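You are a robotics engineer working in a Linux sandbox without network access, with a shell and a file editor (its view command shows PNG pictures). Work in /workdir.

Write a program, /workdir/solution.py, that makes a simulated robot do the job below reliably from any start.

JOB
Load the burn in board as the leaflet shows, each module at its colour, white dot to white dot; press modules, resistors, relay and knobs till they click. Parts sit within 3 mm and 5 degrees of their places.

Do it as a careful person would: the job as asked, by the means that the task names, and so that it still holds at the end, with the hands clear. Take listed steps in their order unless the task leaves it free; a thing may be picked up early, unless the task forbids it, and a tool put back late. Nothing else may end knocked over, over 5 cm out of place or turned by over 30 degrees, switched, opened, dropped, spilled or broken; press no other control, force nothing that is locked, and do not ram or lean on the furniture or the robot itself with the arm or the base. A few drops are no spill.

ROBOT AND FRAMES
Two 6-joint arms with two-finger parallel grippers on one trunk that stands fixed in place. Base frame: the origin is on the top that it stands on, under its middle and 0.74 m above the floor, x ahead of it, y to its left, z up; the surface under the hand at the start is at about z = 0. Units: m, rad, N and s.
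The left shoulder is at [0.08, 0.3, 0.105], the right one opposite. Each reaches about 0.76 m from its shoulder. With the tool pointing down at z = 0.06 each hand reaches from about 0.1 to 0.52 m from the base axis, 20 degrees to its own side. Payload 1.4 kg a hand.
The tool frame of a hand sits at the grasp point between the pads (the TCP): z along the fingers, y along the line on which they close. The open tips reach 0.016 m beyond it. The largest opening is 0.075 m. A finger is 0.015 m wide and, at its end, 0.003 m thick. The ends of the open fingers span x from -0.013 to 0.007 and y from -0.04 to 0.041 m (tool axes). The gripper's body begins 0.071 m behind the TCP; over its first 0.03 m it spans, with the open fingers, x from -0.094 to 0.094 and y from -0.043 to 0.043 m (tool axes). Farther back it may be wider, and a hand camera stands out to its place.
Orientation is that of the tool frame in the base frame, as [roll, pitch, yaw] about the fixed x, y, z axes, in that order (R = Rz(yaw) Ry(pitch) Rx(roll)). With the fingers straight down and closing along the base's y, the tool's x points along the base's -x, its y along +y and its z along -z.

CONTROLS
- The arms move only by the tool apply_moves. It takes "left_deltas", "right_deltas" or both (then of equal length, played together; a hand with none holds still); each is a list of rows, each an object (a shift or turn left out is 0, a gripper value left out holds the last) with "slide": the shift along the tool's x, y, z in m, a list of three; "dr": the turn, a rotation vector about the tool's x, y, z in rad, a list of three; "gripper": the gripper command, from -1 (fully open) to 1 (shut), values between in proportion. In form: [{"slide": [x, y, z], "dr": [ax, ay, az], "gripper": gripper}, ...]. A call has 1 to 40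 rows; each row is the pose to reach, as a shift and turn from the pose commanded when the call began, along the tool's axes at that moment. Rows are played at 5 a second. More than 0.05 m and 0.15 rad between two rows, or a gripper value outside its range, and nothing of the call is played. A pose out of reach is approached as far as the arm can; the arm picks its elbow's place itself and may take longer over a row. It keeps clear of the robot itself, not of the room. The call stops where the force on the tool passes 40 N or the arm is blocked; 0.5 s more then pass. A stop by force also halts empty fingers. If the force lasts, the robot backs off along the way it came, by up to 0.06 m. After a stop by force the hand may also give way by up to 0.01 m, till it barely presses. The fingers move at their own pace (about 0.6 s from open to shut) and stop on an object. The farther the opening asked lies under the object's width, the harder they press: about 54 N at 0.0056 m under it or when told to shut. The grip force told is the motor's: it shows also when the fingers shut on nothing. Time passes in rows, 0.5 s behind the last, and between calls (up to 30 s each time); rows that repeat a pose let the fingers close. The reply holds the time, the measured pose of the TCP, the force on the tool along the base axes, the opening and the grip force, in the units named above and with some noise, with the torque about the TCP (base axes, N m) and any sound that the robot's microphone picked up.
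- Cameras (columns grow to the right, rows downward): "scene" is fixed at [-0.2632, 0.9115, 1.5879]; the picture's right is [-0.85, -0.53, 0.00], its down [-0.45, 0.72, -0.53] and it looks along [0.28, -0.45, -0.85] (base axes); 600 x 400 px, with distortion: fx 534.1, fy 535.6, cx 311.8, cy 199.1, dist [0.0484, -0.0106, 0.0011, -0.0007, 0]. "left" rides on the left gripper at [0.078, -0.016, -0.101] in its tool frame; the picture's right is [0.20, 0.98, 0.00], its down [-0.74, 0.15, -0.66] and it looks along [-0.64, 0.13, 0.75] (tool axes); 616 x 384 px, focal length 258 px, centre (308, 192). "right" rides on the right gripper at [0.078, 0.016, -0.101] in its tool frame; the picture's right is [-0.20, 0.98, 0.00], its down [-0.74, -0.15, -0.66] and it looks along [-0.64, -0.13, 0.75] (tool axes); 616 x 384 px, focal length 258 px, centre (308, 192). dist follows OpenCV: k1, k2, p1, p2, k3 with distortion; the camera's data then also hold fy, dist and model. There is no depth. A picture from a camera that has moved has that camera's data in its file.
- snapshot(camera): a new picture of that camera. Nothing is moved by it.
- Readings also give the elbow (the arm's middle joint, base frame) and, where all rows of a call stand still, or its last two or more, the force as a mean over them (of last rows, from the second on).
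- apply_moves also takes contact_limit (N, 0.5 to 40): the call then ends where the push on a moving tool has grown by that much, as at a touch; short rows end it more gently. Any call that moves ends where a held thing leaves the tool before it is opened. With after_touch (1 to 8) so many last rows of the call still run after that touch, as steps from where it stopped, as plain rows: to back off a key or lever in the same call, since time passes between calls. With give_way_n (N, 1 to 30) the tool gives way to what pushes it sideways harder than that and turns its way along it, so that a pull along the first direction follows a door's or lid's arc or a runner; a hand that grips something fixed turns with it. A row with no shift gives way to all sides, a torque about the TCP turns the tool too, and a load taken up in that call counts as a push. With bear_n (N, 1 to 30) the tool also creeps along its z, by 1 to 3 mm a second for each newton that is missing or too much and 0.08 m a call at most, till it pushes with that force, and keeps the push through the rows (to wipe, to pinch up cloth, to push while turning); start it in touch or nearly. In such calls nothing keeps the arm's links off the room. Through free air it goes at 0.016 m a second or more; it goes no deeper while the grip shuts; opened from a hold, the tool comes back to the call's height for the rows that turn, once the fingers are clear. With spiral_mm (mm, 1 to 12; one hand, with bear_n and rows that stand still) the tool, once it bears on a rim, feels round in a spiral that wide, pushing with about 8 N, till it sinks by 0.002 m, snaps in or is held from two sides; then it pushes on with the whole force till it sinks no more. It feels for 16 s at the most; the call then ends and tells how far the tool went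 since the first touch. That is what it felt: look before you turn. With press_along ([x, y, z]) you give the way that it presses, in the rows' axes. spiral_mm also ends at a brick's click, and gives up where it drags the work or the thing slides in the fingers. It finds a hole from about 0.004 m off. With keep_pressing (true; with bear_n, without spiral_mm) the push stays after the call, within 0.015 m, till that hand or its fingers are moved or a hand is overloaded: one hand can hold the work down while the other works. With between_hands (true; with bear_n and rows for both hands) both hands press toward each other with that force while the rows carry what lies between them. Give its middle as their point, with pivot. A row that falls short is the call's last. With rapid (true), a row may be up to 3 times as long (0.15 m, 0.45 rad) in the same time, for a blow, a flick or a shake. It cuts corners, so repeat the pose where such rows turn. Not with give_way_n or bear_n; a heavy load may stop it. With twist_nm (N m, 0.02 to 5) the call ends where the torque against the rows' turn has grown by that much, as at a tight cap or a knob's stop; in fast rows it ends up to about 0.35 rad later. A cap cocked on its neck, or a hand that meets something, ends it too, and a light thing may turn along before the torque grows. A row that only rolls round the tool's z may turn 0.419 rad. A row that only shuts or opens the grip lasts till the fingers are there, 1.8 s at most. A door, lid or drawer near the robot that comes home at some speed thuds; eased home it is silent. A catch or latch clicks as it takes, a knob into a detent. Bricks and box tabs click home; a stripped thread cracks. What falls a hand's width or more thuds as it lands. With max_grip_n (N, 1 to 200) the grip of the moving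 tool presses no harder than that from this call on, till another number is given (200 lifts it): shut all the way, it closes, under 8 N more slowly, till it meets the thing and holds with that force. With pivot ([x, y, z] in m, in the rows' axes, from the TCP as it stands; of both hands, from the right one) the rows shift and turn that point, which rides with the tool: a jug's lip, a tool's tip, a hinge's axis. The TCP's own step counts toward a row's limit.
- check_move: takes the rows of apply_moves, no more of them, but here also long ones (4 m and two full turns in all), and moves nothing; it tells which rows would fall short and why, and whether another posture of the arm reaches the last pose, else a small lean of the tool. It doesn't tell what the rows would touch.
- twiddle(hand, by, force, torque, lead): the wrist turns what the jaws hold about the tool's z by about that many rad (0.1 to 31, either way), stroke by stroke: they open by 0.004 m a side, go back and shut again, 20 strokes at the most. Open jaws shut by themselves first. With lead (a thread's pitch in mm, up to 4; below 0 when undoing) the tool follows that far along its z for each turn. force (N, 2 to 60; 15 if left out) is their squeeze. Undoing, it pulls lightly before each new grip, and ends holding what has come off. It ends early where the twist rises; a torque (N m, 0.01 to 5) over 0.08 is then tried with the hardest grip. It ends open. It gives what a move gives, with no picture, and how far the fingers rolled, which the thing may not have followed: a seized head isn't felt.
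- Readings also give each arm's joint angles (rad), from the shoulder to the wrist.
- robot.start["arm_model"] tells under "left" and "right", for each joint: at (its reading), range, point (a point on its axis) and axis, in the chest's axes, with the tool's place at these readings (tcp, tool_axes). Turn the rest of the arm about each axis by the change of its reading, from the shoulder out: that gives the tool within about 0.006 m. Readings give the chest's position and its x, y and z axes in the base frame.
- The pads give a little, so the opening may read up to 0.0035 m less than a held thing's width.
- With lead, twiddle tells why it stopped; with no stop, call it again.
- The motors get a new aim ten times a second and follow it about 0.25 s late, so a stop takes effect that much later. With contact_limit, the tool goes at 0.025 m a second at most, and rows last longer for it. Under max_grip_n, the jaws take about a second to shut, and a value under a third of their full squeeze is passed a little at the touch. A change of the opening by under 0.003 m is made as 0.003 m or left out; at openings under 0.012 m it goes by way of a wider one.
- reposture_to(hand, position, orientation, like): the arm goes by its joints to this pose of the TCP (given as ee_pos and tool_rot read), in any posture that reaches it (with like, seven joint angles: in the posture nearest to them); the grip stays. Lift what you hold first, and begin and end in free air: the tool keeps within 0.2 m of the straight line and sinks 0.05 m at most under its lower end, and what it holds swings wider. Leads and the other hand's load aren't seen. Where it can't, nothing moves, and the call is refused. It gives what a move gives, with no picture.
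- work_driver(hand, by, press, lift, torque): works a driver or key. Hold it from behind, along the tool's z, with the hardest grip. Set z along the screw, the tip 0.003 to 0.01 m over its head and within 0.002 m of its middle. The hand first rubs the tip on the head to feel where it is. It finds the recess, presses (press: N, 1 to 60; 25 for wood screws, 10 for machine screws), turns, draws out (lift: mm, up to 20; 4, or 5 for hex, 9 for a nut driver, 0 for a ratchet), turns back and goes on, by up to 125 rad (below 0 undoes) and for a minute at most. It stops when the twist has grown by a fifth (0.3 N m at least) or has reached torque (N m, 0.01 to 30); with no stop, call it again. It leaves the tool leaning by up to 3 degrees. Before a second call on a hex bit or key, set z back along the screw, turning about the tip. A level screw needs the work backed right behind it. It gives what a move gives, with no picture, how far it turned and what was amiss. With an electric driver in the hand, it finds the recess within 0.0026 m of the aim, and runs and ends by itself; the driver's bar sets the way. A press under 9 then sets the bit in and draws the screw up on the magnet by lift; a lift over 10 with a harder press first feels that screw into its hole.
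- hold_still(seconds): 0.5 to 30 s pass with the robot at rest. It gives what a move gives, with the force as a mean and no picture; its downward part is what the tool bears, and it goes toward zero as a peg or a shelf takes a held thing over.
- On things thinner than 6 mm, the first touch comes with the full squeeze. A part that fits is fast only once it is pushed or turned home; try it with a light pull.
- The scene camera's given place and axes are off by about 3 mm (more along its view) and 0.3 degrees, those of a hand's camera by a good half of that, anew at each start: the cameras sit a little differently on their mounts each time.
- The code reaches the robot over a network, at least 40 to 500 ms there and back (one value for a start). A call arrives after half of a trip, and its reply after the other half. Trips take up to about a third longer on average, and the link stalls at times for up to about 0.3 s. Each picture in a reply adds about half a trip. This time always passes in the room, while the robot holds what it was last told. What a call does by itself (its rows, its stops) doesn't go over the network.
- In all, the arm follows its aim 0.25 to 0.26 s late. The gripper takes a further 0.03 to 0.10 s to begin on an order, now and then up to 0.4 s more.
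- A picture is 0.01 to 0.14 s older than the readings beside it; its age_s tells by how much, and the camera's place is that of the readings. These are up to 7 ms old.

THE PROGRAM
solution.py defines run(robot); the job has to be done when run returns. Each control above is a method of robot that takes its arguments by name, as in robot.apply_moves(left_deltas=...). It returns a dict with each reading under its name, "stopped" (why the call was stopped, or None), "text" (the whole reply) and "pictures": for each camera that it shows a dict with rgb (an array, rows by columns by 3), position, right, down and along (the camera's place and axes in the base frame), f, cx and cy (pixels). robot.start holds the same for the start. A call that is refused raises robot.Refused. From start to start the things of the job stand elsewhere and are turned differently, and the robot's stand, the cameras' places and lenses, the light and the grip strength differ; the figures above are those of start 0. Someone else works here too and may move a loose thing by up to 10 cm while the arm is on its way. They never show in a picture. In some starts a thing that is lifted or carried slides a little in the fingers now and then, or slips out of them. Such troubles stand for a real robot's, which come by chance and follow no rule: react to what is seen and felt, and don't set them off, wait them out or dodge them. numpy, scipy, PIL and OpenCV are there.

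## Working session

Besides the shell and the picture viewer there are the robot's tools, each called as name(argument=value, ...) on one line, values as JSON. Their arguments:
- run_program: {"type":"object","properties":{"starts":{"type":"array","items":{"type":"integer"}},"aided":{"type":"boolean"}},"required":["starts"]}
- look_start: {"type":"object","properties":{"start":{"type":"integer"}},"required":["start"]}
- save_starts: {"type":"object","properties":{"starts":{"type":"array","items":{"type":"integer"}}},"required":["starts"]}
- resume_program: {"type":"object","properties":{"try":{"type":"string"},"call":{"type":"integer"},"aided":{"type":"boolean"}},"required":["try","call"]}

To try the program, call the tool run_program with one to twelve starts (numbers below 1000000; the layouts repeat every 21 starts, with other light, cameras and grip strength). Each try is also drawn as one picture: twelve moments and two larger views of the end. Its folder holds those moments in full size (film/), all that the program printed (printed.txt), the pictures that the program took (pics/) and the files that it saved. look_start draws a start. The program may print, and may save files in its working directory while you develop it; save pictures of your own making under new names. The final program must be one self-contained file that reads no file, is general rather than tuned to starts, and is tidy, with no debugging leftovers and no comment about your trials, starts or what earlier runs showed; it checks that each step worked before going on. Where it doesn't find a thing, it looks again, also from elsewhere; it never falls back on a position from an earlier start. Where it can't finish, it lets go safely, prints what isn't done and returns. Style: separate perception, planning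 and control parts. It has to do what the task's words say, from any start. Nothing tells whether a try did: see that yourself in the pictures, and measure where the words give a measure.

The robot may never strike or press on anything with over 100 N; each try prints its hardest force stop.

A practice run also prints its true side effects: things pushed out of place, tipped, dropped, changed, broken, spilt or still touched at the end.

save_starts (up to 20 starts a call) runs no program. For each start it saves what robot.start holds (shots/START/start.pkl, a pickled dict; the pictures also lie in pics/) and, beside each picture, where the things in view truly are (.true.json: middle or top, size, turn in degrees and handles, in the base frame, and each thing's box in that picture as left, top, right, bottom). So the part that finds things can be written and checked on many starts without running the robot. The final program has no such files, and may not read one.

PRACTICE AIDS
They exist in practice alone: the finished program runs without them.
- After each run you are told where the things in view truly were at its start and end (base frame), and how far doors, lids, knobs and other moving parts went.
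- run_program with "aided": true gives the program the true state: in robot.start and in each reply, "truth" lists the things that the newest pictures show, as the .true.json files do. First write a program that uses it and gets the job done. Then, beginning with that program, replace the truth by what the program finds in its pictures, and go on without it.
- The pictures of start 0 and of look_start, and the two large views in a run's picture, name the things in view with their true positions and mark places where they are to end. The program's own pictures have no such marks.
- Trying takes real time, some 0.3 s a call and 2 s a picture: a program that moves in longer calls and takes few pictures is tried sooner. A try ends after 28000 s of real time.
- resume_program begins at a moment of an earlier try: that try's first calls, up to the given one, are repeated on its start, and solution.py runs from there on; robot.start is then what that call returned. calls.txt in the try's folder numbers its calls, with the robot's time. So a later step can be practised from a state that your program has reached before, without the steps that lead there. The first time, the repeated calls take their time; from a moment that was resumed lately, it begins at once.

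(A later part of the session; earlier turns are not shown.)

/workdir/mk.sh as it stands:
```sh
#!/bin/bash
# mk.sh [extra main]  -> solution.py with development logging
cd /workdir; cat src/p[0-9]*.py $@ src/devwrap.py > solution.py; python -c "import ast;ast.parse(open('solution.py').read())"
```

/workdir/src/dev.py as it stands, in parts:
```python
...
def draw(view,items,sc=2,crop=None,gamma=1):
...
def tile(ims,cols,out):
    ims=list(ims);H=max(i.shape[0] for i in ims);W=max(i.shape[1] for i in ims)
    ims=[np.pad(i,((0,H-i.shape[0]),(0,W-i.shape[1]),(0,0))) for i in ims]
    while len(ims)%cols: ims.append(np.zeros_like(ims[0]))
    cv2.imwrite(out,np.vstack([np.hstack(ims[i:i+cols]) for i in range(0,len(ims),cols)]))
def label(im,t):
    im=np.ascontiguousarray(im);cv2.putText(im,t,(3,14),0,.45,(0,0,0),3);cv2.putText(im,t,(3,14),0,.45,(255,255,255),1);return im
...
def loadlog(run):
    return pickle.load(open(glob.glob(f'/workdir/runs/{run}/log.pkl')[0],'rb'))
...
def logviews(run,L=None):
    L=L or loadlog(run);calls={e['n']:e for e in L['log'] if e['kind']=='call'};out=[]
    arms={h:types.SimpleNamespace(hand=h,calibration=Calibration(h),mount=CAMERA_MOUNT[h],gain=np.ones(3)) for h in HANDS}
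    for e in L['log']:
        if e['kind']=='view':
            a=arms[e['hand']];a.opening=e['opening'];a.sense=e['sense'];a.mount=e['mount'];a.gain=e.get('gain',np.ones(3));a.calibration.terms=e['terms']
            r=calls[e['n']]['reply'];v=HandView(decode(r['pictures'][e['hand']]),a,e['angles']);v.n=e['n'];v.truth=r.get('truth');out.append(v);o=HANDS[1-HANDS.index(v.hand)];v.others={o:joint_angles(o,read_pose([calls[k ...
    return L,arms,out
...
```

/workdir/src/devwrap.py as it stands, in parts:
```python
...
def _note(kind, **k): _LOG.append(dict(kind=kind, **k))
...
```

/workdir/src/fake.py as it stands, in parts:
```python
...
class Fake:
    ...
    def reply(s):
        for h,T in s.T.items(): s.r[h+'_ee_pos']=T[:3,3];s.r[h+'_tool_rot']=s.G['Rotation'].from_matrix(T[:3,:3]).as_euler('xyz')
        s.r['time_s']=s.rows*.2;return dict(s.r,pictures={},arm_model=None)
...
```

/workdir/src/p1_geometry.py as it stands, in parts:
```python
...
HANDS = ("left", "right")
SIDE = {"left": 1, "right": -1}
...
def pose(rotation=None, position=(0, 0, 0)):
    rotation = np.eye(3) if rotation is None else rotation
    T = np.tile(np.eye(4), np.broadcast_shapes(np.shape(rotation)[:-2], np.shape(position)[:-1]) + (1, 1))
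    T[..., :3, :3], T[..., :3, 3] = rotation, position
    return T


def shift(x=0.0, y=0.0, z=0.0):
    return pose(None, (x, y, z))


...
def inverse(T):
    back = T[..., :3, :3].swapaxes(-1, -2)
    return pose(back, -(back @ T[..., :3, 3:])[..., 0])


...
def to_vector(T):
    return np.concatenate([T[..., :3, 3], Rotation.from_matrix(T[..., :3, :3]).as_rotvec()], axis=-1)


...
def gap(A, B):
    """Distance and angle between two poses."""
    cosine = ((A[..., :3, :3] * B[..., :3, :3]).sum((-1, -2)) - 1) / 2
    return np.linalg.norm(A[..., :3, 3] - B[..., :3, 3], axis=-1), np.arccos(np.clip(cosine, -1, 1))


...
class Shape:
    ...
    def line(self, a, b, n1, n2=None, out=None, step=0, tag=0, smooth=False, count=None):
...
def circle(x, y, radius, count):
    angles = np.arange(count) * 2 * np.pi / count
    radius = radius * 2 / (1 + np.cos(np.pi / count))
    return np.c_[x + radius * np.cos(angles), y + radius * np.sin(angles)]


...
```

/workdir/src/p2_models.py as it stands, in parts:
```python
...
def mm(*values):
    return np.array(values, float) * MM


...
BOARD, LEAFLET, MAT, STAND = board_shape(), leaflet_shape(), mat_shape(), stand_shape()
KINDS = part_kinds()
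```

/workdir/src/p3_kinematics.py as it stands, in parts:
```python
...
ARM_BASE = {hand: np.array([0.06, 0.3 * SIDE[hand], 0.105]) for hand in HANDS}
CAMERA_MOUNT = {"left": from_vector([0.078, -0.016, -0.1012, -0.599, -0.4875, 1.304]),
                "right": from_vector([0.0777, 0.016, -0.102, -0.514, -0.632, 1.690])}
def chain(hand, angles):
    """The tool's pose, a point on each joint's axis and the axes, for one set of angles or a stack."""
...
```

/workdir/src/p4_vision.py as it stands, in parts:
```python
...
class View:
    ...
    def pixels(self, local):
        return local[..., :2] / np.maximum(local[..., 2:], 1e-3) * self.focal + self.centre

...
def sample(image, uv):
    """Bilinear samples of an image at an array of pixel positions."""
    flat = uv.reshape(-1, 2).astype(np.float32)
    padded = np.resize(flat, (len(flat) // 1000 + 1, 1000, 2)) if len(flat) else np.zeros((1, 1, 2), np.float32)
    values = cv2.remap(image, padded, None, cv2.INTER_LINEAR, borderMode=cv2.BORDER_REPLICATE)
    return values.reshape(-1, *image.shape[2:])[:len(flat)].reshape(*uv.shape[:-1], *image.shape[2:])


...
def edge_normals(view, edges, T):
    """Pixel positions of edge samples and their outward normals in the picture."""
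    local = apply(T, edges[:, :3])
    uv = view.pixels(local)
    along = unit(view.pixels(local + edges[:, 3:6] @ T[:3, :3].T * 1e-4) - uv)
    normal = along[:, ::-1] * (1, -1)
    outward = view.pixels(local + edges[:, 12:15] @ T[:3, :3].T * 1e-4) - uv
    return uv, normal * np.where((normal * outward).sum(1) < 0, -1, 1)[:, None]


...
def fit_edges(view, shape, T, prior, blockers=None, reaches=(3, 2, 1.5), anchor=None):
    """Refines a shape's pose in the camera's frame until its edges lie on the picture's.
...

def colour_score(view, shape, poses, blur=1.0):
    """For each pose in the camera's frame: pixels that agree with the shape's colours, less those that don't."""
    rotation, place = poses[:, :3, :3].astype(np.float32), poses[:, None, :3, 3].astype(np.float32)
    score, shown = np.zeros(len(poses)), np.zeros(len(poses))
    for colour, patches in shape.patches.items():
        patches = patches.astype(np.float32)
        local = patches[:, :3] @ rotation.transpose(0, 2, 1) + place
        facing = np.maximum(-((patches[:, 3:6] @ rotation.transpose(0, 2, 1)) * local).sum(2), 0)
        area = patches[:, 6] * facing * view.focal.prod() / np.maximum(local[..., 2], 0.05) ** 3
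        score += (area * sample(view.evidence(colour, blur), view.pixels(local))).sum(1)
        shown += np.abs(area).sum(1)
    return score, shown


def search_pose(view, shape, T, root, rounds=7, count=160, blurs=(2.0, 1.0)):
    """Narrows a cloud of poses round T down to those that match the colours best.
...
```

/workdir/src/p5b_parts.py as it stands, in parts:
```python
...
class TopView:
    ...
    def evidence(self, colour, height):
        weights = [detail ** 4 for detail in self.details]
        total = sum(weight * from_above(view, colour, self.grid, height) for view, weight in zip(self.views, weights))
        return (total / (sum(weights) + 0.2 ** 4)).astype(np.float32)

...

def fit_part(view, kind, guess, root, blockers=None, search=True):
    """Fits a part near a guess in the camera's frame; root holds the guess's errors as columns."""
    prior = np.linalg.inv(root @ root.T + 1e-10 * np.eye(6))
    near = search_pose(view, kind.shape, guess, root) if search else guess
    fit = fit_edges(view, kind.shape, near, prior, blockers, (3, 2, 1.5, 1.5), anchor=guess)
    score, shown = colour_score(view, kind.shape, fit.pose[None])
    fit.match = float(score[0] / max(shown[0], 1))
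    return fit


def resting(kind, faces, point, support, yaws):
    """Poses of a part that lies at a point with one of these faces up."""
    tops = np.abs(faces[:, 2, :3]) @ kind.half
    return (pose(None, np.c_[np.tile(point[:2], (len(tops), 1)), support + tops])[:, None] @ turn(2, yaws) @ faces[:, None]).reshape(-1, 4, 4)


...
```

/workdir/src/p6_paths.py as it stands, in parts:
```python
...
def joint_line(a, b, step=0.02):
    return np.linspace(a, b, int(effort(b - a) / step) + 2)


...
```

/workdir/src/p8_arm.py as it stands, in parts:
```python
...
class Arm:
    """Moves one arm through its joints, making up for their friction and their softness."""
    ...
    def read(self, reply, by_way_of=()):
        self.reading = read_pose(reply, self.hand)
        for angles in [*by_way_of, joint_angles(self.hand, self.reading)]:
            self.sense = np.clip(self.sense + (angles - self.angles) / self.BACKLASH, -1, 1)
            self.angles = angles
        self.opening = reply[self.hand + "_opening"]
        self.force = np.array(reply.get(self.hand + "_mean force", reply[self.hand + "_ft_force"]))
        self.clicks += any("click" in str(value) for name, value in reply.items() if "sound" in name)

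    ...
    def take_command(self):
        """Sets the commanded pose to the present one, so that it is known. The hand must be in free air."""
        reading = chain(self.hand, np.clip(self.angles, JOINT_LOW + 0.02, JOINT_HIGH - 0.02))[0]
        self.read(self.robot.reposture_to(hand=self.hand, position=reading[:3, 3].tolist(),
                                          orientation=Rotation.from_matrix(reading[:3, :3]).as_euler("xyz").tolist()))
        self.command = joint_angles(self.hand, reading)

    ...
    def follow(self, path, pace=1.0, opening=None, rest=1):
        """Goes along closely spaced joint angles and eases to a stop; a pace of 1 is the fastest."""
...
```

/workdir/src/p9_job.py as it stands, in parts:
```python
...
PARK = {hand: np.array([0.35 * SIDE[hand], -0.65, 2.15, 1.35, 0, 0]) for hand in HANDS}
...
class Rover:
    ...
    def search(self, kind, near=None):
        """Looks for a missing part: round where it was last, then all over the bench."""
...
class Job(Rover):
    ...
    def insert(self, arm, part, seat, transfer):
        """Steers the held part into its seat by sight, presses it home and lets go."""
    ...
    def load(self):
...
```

View /workdir/runs/011_start0/film.png

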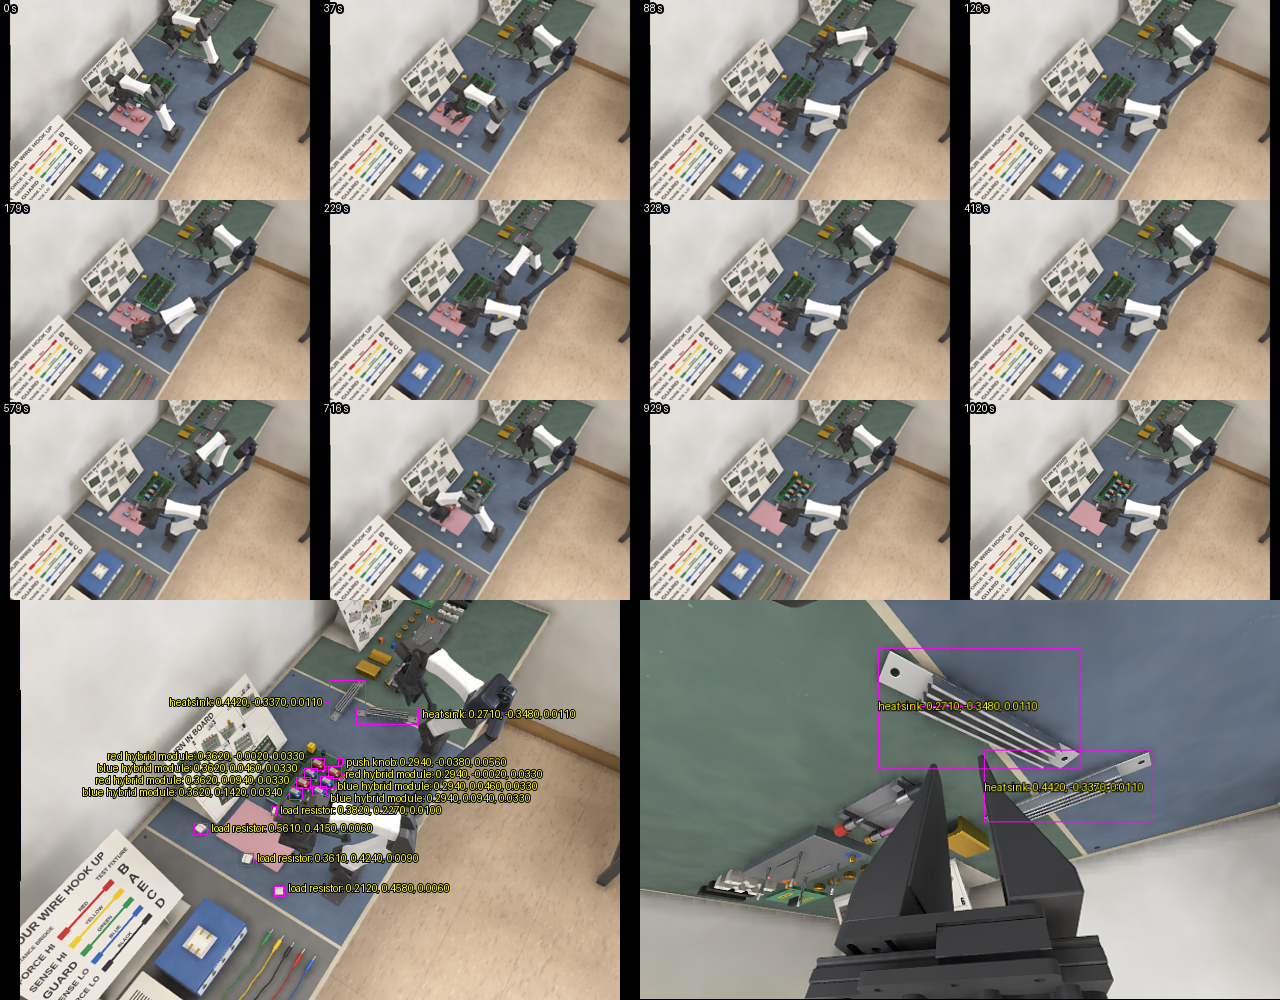

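```bash
cd /workdir; cat > tmp/sf.py <<'E'
"sf.py run filter-expression [scale] [half-size] : draws logged fits"
import sys;sys.path.insert(0,'/workdir/src')
from dev import *
run=sys.argv[1];L,arms,vs=logviews(run);V={v.n:v for v in vs};ims=[]
sc=float(sys.argv[3]) if len(sys.argv)>3 else 2;h=int(sys.argv[4]) if len(sys.argv)>4 else 75
for e in L['log']:
    if e['kind']=='fit' and eval(sys.argv[2],dict(e,m=e['quality']+e['match'])):
        v=V[e['n']];shape=KINDS[e['what']].shape if e['what'] else BOARD;u=v.pixels(e['pose'][:3,3])
        ims.append(label(draw(v,[(shape,e['pose'])],sc,(*u,h,h) if h else None,1.4),'%d %s %.2f %.2f %d'%(e['n'],e['f'][-5:],e['quality'],e['match'],e['count'])))
print(len(ims));tile(ims[:24],max(1,int(1250/ims[0].shape[1])),'/workdir/tmp/a.png')
E
python tmp/sf.py 011_start0 "f!='fit_loaded_board' and n>60 and m<1.15" 1 0
python - <<'E'
import sys;sys.path.insert(0,'/workdir/src')
from dev import *
L=loadlog('011_start0')
for e in L['log']:
    if e['kind']=='send' and e['n'] in (51,55,67): print(e['n'],e['commands'][-1],e['angles'],chain('left',e['commands'][-1])[0][:3,3],chain('left',e['commands'][-1])[0][:3,2])
    if e['kind']=='fit' and e['n']>60 and e['f']!='fit_loaded_board': print(e['n'],e['f'][-4:],e['what'][:6],'%.2f %.2f'%(e['quality'],e['match']),end='; ')
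print([e['reply']['text'] for e in L['log'] if e['kind']=='call' and e['n']==243][0])
E
```

```text
11
51 [ 0.9475 -0.7905  2.7583  0.4582 -0.28   -0.3175] [ 0.9438 -0.7476  2.5056  0.7005 -0.2682 -0.3085] [0.2068 0.448  0.0446] [ 0.5925  0.3507 -0.7253]
55 [ 0.9538 -0.7905  2.7583  0.4582 -0.2926 -0.3273] [ 0.9431 -0.7613  2.5178  0.6674 -0.2695 -0.3104] [0.2071 0.4479 0.0449] [ 0.5988  0.3455 -0.7226]
67 [ 0.9014 -0.6549  2.6864  0.5075 -0.2171 -0.3056] [ 0.933  -0.72    2.5191  0.6709 -0.2573 -0.3116] [0.206  0.4476 0.0383] [ 0.5124  0.3004 -0.8045]
84 oose relay 0.86 0.69; 86 oose relay 0.86 0.67; 88 oose relay 0.78 0.97; 90 oose relay 0.61 0.92; 99 held relay 0.82 0.37; 105 oose relay 0.77 0.93; 116 held relay 0.79 0.80; 120 held relay 0.84 0.80; 136 oose blue m 0.76 0.51; 144 held blue m 0.78 0.43; 146 held blue m 0.76 0.24; 151 oose blue m 0.00 -1.00; 151 oose blue m 0.00 -1.00; 218 oose red mo 0.83 0.79; 227 held red mo 0.78 0.40; 232 held red mo 0.81 0.43; 252 oose blue m 0.81 0.86; 260 held blue m 0.83 0.49; 262 held blue m 0.86 0.49; 279 oose red mo 0.87 0.48; 285 held red mo 0.83 0.34; 291 oose red mo 0.91 0.56; 299 held red mo 0.79 0.37; 307 held red mo 0.78 0.38; 326 oose red mo 0.77 0.54; 333 held red mo 0.79 0.40; 336 held red mo 0.81 0.41; 349 oose blue m 0.83 0.90; 358 held blue m 0.80 0.50; 366 held blue m 0.81 0.49; 382 oose blue m 0.82 0.71; 388 held blue m 0.80 0.42; 391 held blue m 0.81 0.38; 404 oose red mo 0.74 0.52; 412 held red mo 0.78 0.44; 420 held red mo 0.82 0.43; 434 oose heat s 0.91 -0.03; 434 oose heat s 0.14 -0.19; 443 oose heat s 0.91 -0.04; 443 oose heat s 0.19 -0.17; 448 oose heat s 0.89 0.16; 448 oose heat s 0.74 0.22; 453 oose heat s 0.87 0.13; 453 oose heat s 0.70 0.18; 459 oose knob 0.70 0.81; 470 held knob 0.64 0.65; 475 held knob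 0.71 0.56; 489 oose knob 0.87 0.84; 496 held knob 0.92 0.53; 502 held knob 0.92 0.52; 516 oose knob 0.76 0.82; 528 held knob 0.74 0.62; 531 held knob 0.73 0.61; 545 oose knob 0.89 0.80; 551 held knob 0.75 0.52; 553 held knob 0.75 0.56; time_s: 488.6
left_ee_pos: [0.3645, 0.0987, 0.0471]
left_tool_rot: [-3.096, 0.026, 1.539]
left_ft_force: [2.2, -0.9, 19.9]
left_mean force: [1.72, -0.65, 19.18]
left_torque: [-0.11, 0.27, -0.05]
left_opening: 0.0389
left_grip_force: 54.6
left_joint angles: [0.66, 0.503, 0.0, 1.501, 1.159, 1.524, -0.942]
left_elbow: [0.1761, 0.2098, 0.3361]
right_ee_pos: [0.1785, -0.3432, 0.1497]
right_tool_rot: [-3.135, 0.3, 2.799]
right_ft_force: [-0.3, -1.7, 1.8]
right_mean force: [0.62, -0.75, 1.23]
right_torque: [0.03, 0.05, 0.01]
right_opening: 0.0749
right_grip_force: 0.1
right_joint angles: [-0.339, -0.661, 0.0, 2.154, 1.351, 1.58, 0.003]
right_elbow: [-0.074, -0.2531, 0.3129]
left joints allow a turn about the tool's z of: [1.047, -3.142]
chest position: [0.0002, -0.0002, 0.1051]
chest axes: [[1.0, 0.0, 0.0002], [0.0, 1.0, 0.0001], [-0.0002, -0.0001, 1.0]]
heard: snap
```

View /workdir/tmp/a.png

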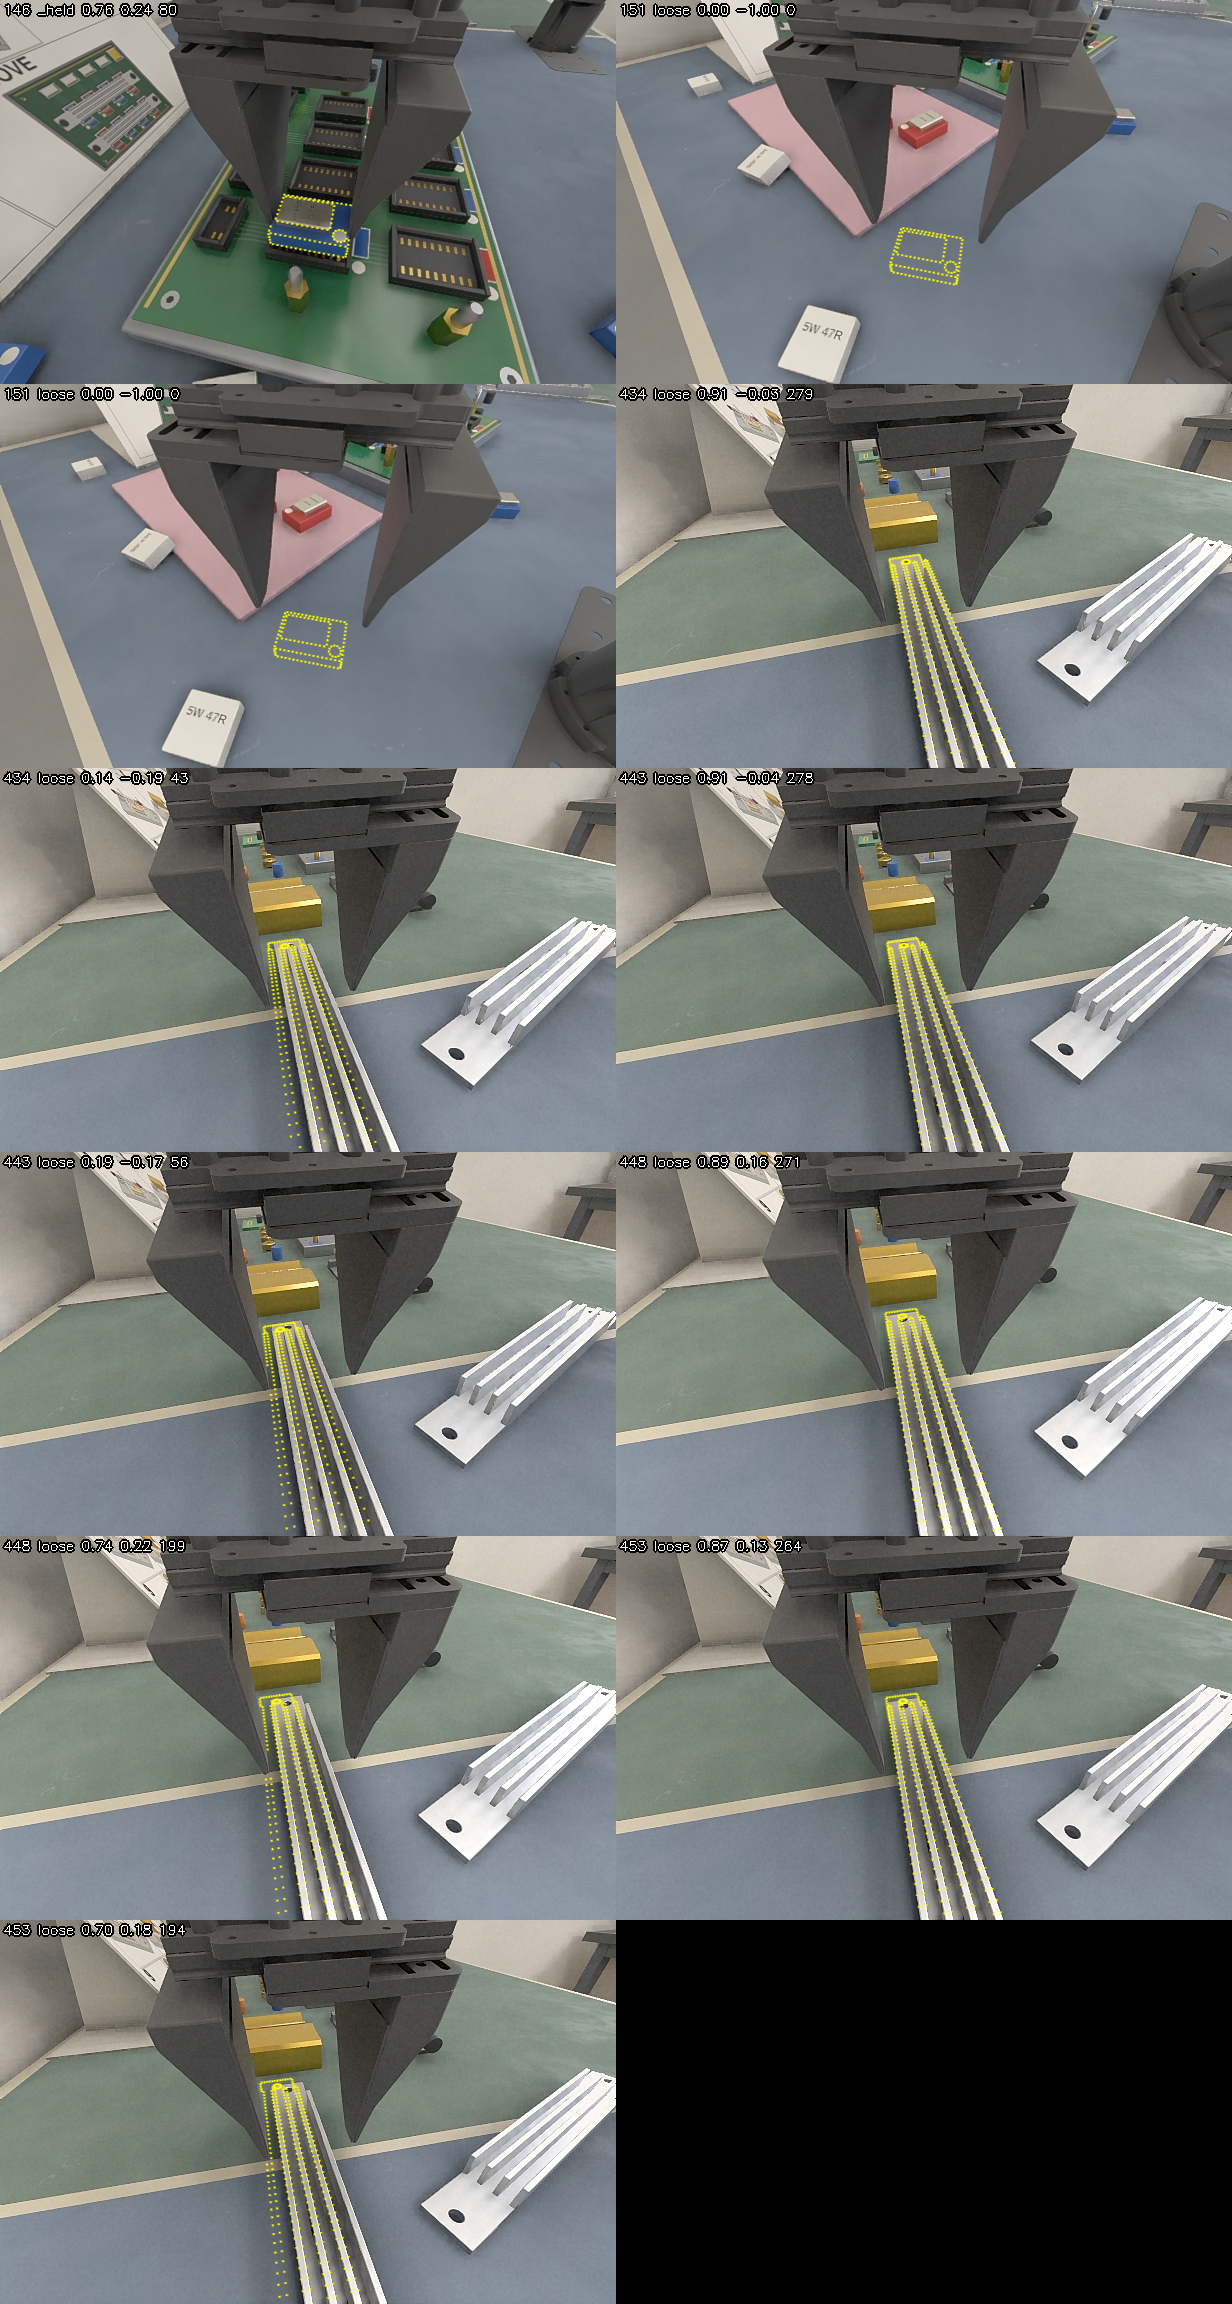

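```bash
cd /workdir; cat > src/exp6.py <<'E'


def run(robot):
    arms = {h: Arm(robot, h) for h in HANDS}
    for a in arms.values():
        a.take_command(); a.follow(joint_line(a.angles, PARK[a.hand]))
    rng = np.random.default_rng(0); out = []
    for h, a in arms.items():
        N = 200000
        q = rng.uniform((-2.0, -1.3, 0.6, -1.5, -1.0, -2.05), (2.0, 1.6, 3.0, 1.53, 1.0, 2.05), (N, 6))
        T = chain(h, q)[0]; p = T[:, :3, 3]
        near = (np.linalg.norm(p[:, :2] - ARM_BASE[h][:2], axis=1) < 0.28) | ((p[:, 0] < 0.25) & (p[:, 1] * SIDE[h] < 0.2)) | (p[:, 1] * SIDE[h] < -0.12)
        ok = near & (p[:, 2] > 0.0) & (p[:, 2] < 0.25) & (T[:, 2, 2] < -0.55) & (p[:, 0] > 0.04)
        q, T = q[ok][:3200], T[ok][:3200]; left = np.ones(len(q), bool); here = chain(h, a.command)[0]
        while left.sum() > 100:
            cur, ids, turned, went = here, [], 0, 0
            while len(ids) < 40:
                d, ang = gap(cur, T); k = np.argmin(np.where(left, d * 4 + ang, 1e9))
                turned += ang[k]; went += d[k]
                if turned > 11 or went > 3.8: break
                ids.append(k); left[k] = False; cur = T[k]
            m = to_vector(inverse(here) @ T[ids])
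            try: r = robot._r.check_move(**{h + '_deltas': [dict(slide=x[:3].tolist(), dr=x[3:].tolist()) for x in m]})
            except Exception as e: print(e); continue
            out.append((h, q[ids], r['text']))
    print(len(out), out[3][2][:900])
    _note('checks', data=out)
E
./mk.sh src/exp6.py
python - <<'E'
s=open('/workdir/src/p4_vision.py').read()
s=s.replace('''def colour_score(view, shape, poses, blur=1.0):
    """For each pose in the camera's frame: pixels that agree with the shape's colours, less those that don't."""''','''def colour_score(view, shape, poses, blur=1.0):
    """For each pose in the camera's frame: pixels that agree with the shape's colours less those that don't, and all that show."""''')
s=s.replace('''        score += (area * sample(view.evidence(colour, blur), view.pixels(local))).sum(1)
        shown += np.abs(area).sum(1)
''','''        uv = view.pixels(local)
        area *= sample(view.free, uv)
        score += (area * sample(view.evidence(colour, blur), uv)).sum(1)
        shown += np.abs(area).sum(1)
''')
open('/workdir/src/p4_vision.py','w').write(s)
s=open('/workdir/src/p5b_parts.py').read()
a=s.index('def fit_part');b=s.index('def resting')
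s=s[:a]+'''def fit_part(view, kind, guess, root, blockers=None):
    """Fits a part near a guess in the camera's frame; root holds the guess's errors as columns."""
    prior, fits = np.linalg.inv(root @ root.T + 1e-10 * np.eye(6)), []
    starts = [(search_pose(view, kind.shape, guess, root), (3, 2, 1.5, 1.5)), (guess, (5, 4, 3, 2, 1.5, 1.5))]
    if kind.name == "heat sink":
        starts += [(T @ shift(y=y), reaches) for T, reaches in starts for y in mm(-9, -4.5, 4.5, 9)]
    for start, reaches in starts:
        fit = fit_edges(view, kind.shape, start, prior, blockers, reaches, anchor=guess)
        score, shown = colour_score(view, kind.shape, fit.pose[None])
        fit.match = float(score[0] / max(shown[0], 30))
        fits.append(fit)
    return max(fits, key=merit)


'''+s[b:]
open('/workdir/src/p5b_parts.py','w').write(s)
s=open('/workdir/src/p8_arm.py').read()
s=s.replace('''self.clicks += any("click" in str(value) for name, value in reply.items() if "sound" in name)''','''self.clicks += any(word in str(reply.get("heard")) for word in ("snap", "click"))''')
open('/workdir/src/p8_arm.py','w').write(s)
E
```

```text
(no output)
```

run_program(starts=[0])

```text
start 0: the program ran to its end; ended at 31 s after 180 calls; force stops 0; side effects: none; picture: runs/012_start0/film.png
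truly, at the start (base frame, m): heat sink middle [0.271, -0.348, 0.011], turned -157.0 degrees; heat sink middle [0.442, -0.337, 0.011], turned -89.0 degrees; red hybrid module middle [0.348, 0.325, 0.015], turned -90.0 degrees; blue hybrid module middle [0.184, 0.153, 0.009], turned 128.0 degrees; blue hybrid module middle [0.411, 0.325, 0.015], turned 90.0 degrees; red hybrid module middle [0.411, 0.267, 0.015], turned -90.0 degrees; blue hybrid module middle [0.49, 0.243, 0.015], turned 8.0 degrees; red hybrid module middle [0.474, 0.325, 0.015], turned 90.0 degrees; blue hybrid module middle [0.208, 0.387, 0.009], turned -56.0 degrees; red hybrid module middle [0.3, 0.299, 0.015], turned 176.0 degrees; load resistor middle [0.561, 0.415, 0.006], turned -4.0 degrees; load resistor middle [0.361, 0.424, 0.009], turned 107.0 degrees; load resistor middle [0.212, 0.458, 0.006], turned 32.0 degrees; load resistor middle [0.382, 0.228, 0.01], turned -159.0 degrees; push knob middle [0.324, -0.217, 0.009], turned 124.0 degrees; push knob middle [0.338, -0.122, 0.009], turned 104.0 degrees
truly, at the end (base frame, m): heat sink middle [0.271, -0.348, 0.011], turned -157.0 degrees; heat sink middle [0.442, -0.337, 0.011], turned -89.0 degrees; red hybrid module middle [0.348, 0.325, 0.015], turned -90.0 degrees; blue hybrid module middle [0.411, 0.325, 0.015], turned 90.0 degrees; red hybrid module middle [0.411, 0.267, 0.015], turned -90.0 degrees; blue hybrid module middle [0.49, 0.243, 0.015], turned 8.0 degrees; red hybrid module middle [0.474, 0.325, 0.015], turned 90.0 degrees; blue hybrid module middle [0.208, 0.387, 0.009], turned -56.0 degrees; red hybrid module middle [0.3, 0.299, 0.015], turned 176.0 degrees; load resistor middle [0.561, 0.415, 0.006], turned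 -4.0 degrees; load resistor middle [0.361, 0.424, 0.009], turned 107.0 degrees; load resistor middle [0.212, 0.458, 0.006], turned 32.0 degrees; load resistor middle [0.382, 0.228, 0.01], turned -159.0 degrees; push knob middle [0.324, -0.217, 0.009], turned 124.0 degrees; push knob middle [0.338, -0.122, 0.009], turned 104.0 degrees; push knob middle [0.414, -0.134, 0.009], turned -15.0 degrees
row 28 goes too far
row 12 goes too far
row 30 goes too far
row 21 goes too far
row 24 goes too far
row 29 goes too far
170 left hand would fall short: row 1, 2, 3, 4, 5, 6, 7, 8, 9, 10, 11, 12, 13, 14, 15, 16, 17, 18, 19, 20, 21, 22, 23, 24, 25, 26, 27, 28, 29, 30, 31, 32, 33, 34, 35, 36, 37, 38 (row 1: the arm would meet the robot's body; short by 0.03 m and 0.087 rad; another posture of the arm reaches the last pose)
calls 4 pictures 0 sim 6.5 cpu 3
```

```bash
cd /workdir; cat > tmp/sc.py <<'E'
import sys,re;sys.path.insert(0,'/workdir/src')
from dev import *
L=loadlog('012_start0');D=[e for e in L['log'] if e['kind']=='checks'][0]['data']
import collections
print(collections.Counter(re.sub(r'[\d.]+','#',t[t.find('('):]) for h,q,t in D).most_common(8))
X=[]
for h,q,t in D:
    bad=[int(x)-1 for x in re.findall(r'\d+',t[:t.find('(')])] if '(' in t else []
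    m=re.search(r'\(row (\d+): (.*?);',t)
    for k,a in enumerate(q): X.append((SIDE[h],*a,k in bad,(k-1) in bad,bool(m and int(m[1])-1==k and 'body' in m[2])))
X=np.array(X,float);print(len(X),X[:,7].mean());np.save('tmp/selfcol.npy',X)
E
python tmp/sc.py
```

```text
[("(row #: the arm would meet the robot's body; short by # m and # rad; another posture of the arm reaches the last pose)", 89), ("(row #: the arm would meet the robot's body; short by # m and # rad; no clear posture reaches the last pose from here)", 30), ('(row #: joint # at its end (# is at the shoulder); short by # m and # rad; another posture of the arm reaches the last pose)', 11), ("(row #: the arm would meet the robot's body; short by # m and # rad; no clear posture reaches the last pose from here; it does with the tool turned by [#, #, #] rad about the base axes)", 7), ("(row #: the arm would meet the robot's body; short by # m and # rad; no clear posture reaches the last pose from here; it does with the tool turned by [-#, #, -#] rad about the base axes)", 6), ("(row #: the arm would meet the robot's body; short by # m and # rad; no clear posture reaches the last pose from here; it does with the tool turned by [-#, -#, -#] rad about the base axes)", 5), ("(row #: the arm would meet the robot's body; short by # m and # rad; no clear posture reaches the last pose from here; it does with the tool turned by [-#, #, #] rad about the base axes)", 4), ('(row #: the arm would meet the other arm; short by # m and # rad; another posture of the arm reaches the last pose)', 4)]
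6038 0.5380920834713482
```

```bash
cd /workdir; cat > tmp/sc2.py <<'E'
import sys;sys.path.insert(0,'/workdir/src')
from dev import *
X=np.load('tmp/selfcol.npy');ims=[];P={}
for h in HANDS:
    x=X[X[:,0]==SIDE[h]];T,pts,ax=chain(h,x[:,1:7])
    for n,p in dict(cam=(T@CAMERA_MOUNT[h])[:,:3,3],tcp=T[:,:3,3],back=(T@(-.08,0,-.08,1))[:,:3],wrist=pts[:,4],w3=pts[:,3]).items():
        P.setdefault(n,[]).append(np.c_[p*(1,SIDE[h],1),x[:,7:]])
for mode in (0,1):
  for n,p in P.items():
    p=np.vstack(p);im=np.full((300,250,3),255,np.uint8)
    r=np.hypot(p[:,0]-.06,p[:,1]-.3) if mode==0 else np.hypot(p[:,0]-.0,p[:,1])
    for g in range(0,300,50): cv2.line(im,(g,0),(g,300),(200,200,200));cv2.line(im,(0,g),(250,g),(200,200,200))
    for sel,c in ((p[:,5]>0,(0,0,255)),((p[:,3]>0)&(p[:,4]==0),(0,0,255)),(p[:,3]==0,(0,140,0))):
        for a,b in zip(r[sel],p[sel,2]): cv2.circle(im,(int(a*1e3),300-int(b*1e3*.75)),1,c,-1)
    ims.append(label(im,n+' '+'base mast'.split()[mode]))
tile(ims,5,'tmp/a.png')
E
python tmp/sc2.py
```

```text
(no output)
```

View /workdir/tmp/a.png

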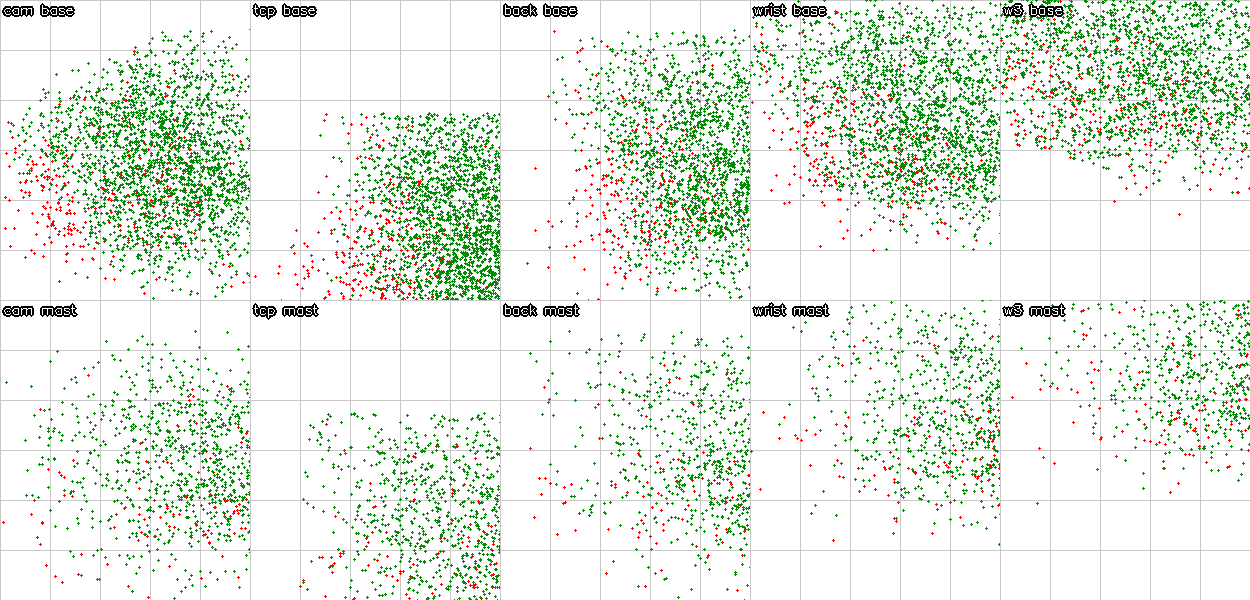

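```bash
cd /workdir; cat > tmp/sc2.py <<'E'
import sys;sys.path.insert(0,'/workdir/src')
from dev import *
X=np.load('tmp/selfcol.npy');ims=[]
X[:,[1,5,6]]*=X[:,:1]
T=chain('left',X[:,1:7])[0];c=(T@CAMERA_MOUNT['left'])[:,:3,3];far=(np.hypot(c[:,0]-.06,c[:,1]-.3)>.1)&(T[:,1,3]>.1)
for i,j in ((2,3),(4,3),(1,3),(4,5)):
    im=np.full((300,300,3),255,np.uint8)
    for g in np.arange(-2,3.1,.5): cv2.line(im,(int(150+g*75),0),(int(150+g*75),300),(200,200,200));cv2.line(im,(0,int(300-g*100)),(300,int(300-g*100)),(200,200,200))
    for sel,col in (((X[:,7]>0)&(X[:,8]==0),(0,0,255)),(X[:,7]==0,(0,140,0))):
        for a,b in X[sel&far][:,[i,j]]: cv2.circle(im,(int(150+a*75),int(300-(b+1.5*(j==5))*100)),1,col,-1)
    ims.append(label(im,'q%d vs q%d'%(j,i)))
tile(ims,4,'tmp/a.png')
for q in ([ 0.9438,-0.7476,2.5056,0.7005,-0.2682,-0.3085],[ 0.933 ,-0.72 ,2.5191,0.6709,-0.2573,-0.3116]):
    T,p,a=chain('left',np.array(q));c=(T@CAMERA_MOUNT['left'])[:3,3];print(c,np.hypot(c[0]-.06,c[1]-.3),p[3:5]-ARM_BASE['left'])
E
python tmp/sc2.py
```

```text
[0.1088 0.3738 0.125 ] 0.08852721853115902 [[0.0542 0.0748 0.207 ]
 [0.0816 0.1126 0.1496]]
[0.1109 0.3769 0.1195] 0.09225747367443746 [[0.0584 0.0789 0.2015]
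 [0.0859 0.1158 0.1435]]
```

View /workdir/tmp/a.png

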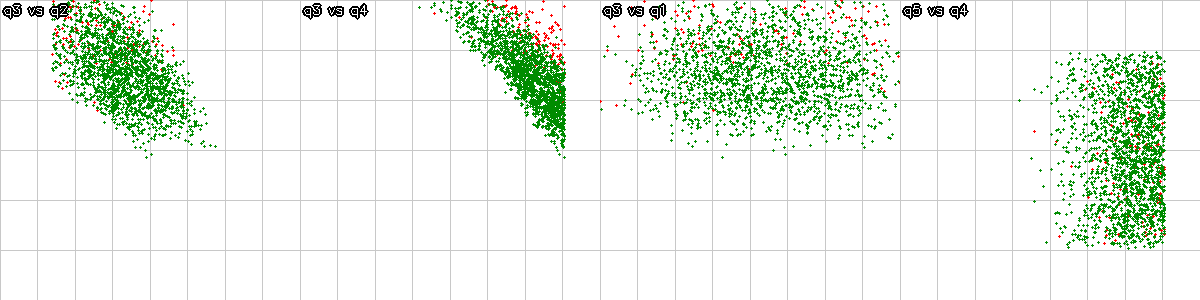

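```bash
cd /workdir; cat > tmp/sc2.py <<'E'
import sys;sys.path.insert(0,'/workdir/src')
from dev import *
X=np.load('tmp/selfcol.npy')
X[:,[1,5,6]]*=X[:,:1]
T,p,a=chain('left',X[:,1:7])
def seg(P,A,B):
    d=B-A;t=np.clip(((P-A)*d).sum(-1)/(d*d).sum(-1),0,1);return np.linalg.norm(P-A-t[...,None]*d,axis=-1)
pts=dict(cam=(.078,-.016,-.101),tcp=(0,0,0),mid=(-.03,0,-.05),back=(-.08,0,-.075),motor=(-.044,0,-.13))
segs=dict(base=(np.array([.06,.3,0]),np.array([.06,.3,.12])),upper=(p[:,1],p[:,2]),mast=(np.array([.01,0,0]),np.array([.01,0,.6])))
good=X[:,7]==0;bad=(X[:,7]>0)&(X[:,8]==0);ex=np.zeros(len(X),bool)
for sn,(A,B) in segs.items():
    for n,v in pts.items():
        d=seg((T@(*v,1))[:,:3],A,B);s=np.sort(d[good]);print(sn,n,s[[0,2,5,10,20,40]],[(int((d[bad]<t).sum())) for t in s[[0,2,5,10,20,40]]]);ex|=d<s[20]
print(bad.sum(),(ex&bad).sum(),(ex&good).sum(),good.sum(),(X[:,9]>0).sum(),((X[:,9]>0)&ex).sum())
print(X[(X[:,9]>0)&~ex][:20,1:7])
E
python tmp/sc2.py
```

```text
base cam [0.0615 0.0642 0.0694 0.0733 0.0842 0.09  ] [61, 67, 88, 99, 119, 128]
base tcp [0.0813 0.0864 0.0909 0.0947 0.1079 0.1173] [33, 35, 41, 51, 76, 94]
base mid [0.0999 0.1106 0.115  0.1193 0.1256 0.1313] [54, 88, 101, 119, 148, 163]
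base back [0.0767 0.1094 0.1124 0.1204 0.1249 0.1339] [17, 54, 63, 78, 86, 105]
base motor [0.0839 0.0911 0.0942 0.1019 0.1078 0.1212] [32, 41, 46, 65, 74, 104]
upper cam [0.0513 0.0536 0.056  0.0609 0.0684 0.0732] [72, 83, 90, 101, 119, 126]
upper tcp [0.0651 0.0723 0.0762 0.0871 0.0977 0.1067] [8, 14, 20, 33, 51, 62]
upper mid [0.0904 0.0991 0.1056 0.1101 0.1155 0.1207] [48, 73, 103, 123, 139, 151]
upper back [0.0685 0.0937 0.1043 0.1082 0.1157 0.1223] [11, 36, 62, 68, 83, 99]
upper motor [0.0757 0.083  0.0839 0.0896 0.0948 0.1115] [33, 46, 47, 55, 65, 103]
mast cam [0.0166 0.0207 0.0245 0.036  0.0453 0.0638] [1, 1, 1, 3, 8, 18]
mast tcp [0.044  0.0465 0.0491 0.0609 0.0706 0.087 ] [2, 2, 3, 5, 9, 20]
mast mid [0.0486 0.0518 0.0597 0.0696 0.0848 0.1039] [2, 3, 3, 6, 12, 26]
mast back [0.0196 0.0323 0.0415 0.0509 0.0786 0.0919] [0, 3, 6, 7, 15, 16]
mast motor [0.0395 0.0428 0.0551 0.0698 0.08   0.099 ] [4, 5, 9, 13, 17, 23]
362 280 154 2789 145 123
[[-0.1142 -0.4704  2.4579  0.6386  0.2047 -0.2346]
 [-1.6141 -0.2902  2.719   0.4068  0.8116  1.6904]
 [ 1.5849 -0.9317  2.8847  0.5645 -0.1939  1.7586]
 [-1.0125 -0.3253  2.445   1.0826  0.1501  1.2867]
 [ 1.3818 -0.2301  2.2896  1.3456 -0.5319  0.0625]
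 [-0.9908 -0.6711  2.8867  0.0926  0.0826  0.113 ]
 [ 1.6291 -0.4824  2.2583  1.5224 -0.1993 -1.9506]
 [-1.2909 -0.0497  2.2998  0.3456 -0.4965 -0.2244]
 [-1.2225 -0.2992  2.3661  1.1995 -0.1102  1.742 ]
 [ 1.7891 -0.5053  2.7554  0.6611 -0.6712  0.5986]
 [-0.8091 -0.6336  2.8179  0.7052 -0.6121  0.7929]
 [-1.2697  0.324   1.9129  0.9663 -0.3869  1.9525]
 [ 1.6921  0.3093  2.494   0.9188 -0.8418  1.5336]
 [ 1.2029 -0.2687  2.5399  0.8253 -0.4514 -0.6957]
 [ 1.6893 -0.3032  2.3243  1.2632 -0.2991 -1.8089]
 [-1.3647 -0.5362  2.8143 -0.0191  0.4752  1.0037]
 [ 1.1485 -0.3392  2.5826  0.9403 -0.086   1.3346]
 [-1.3435  0.5796  1.5666  0.2978 -0.6072  1.2815]
 [ 0.9925 -0.0475  2.4769  0.9776  0.2663 -1.7137]
 [ 1.0728 -0.3379  2.8298  0.1296 -0.8675 -1.8572]]
```

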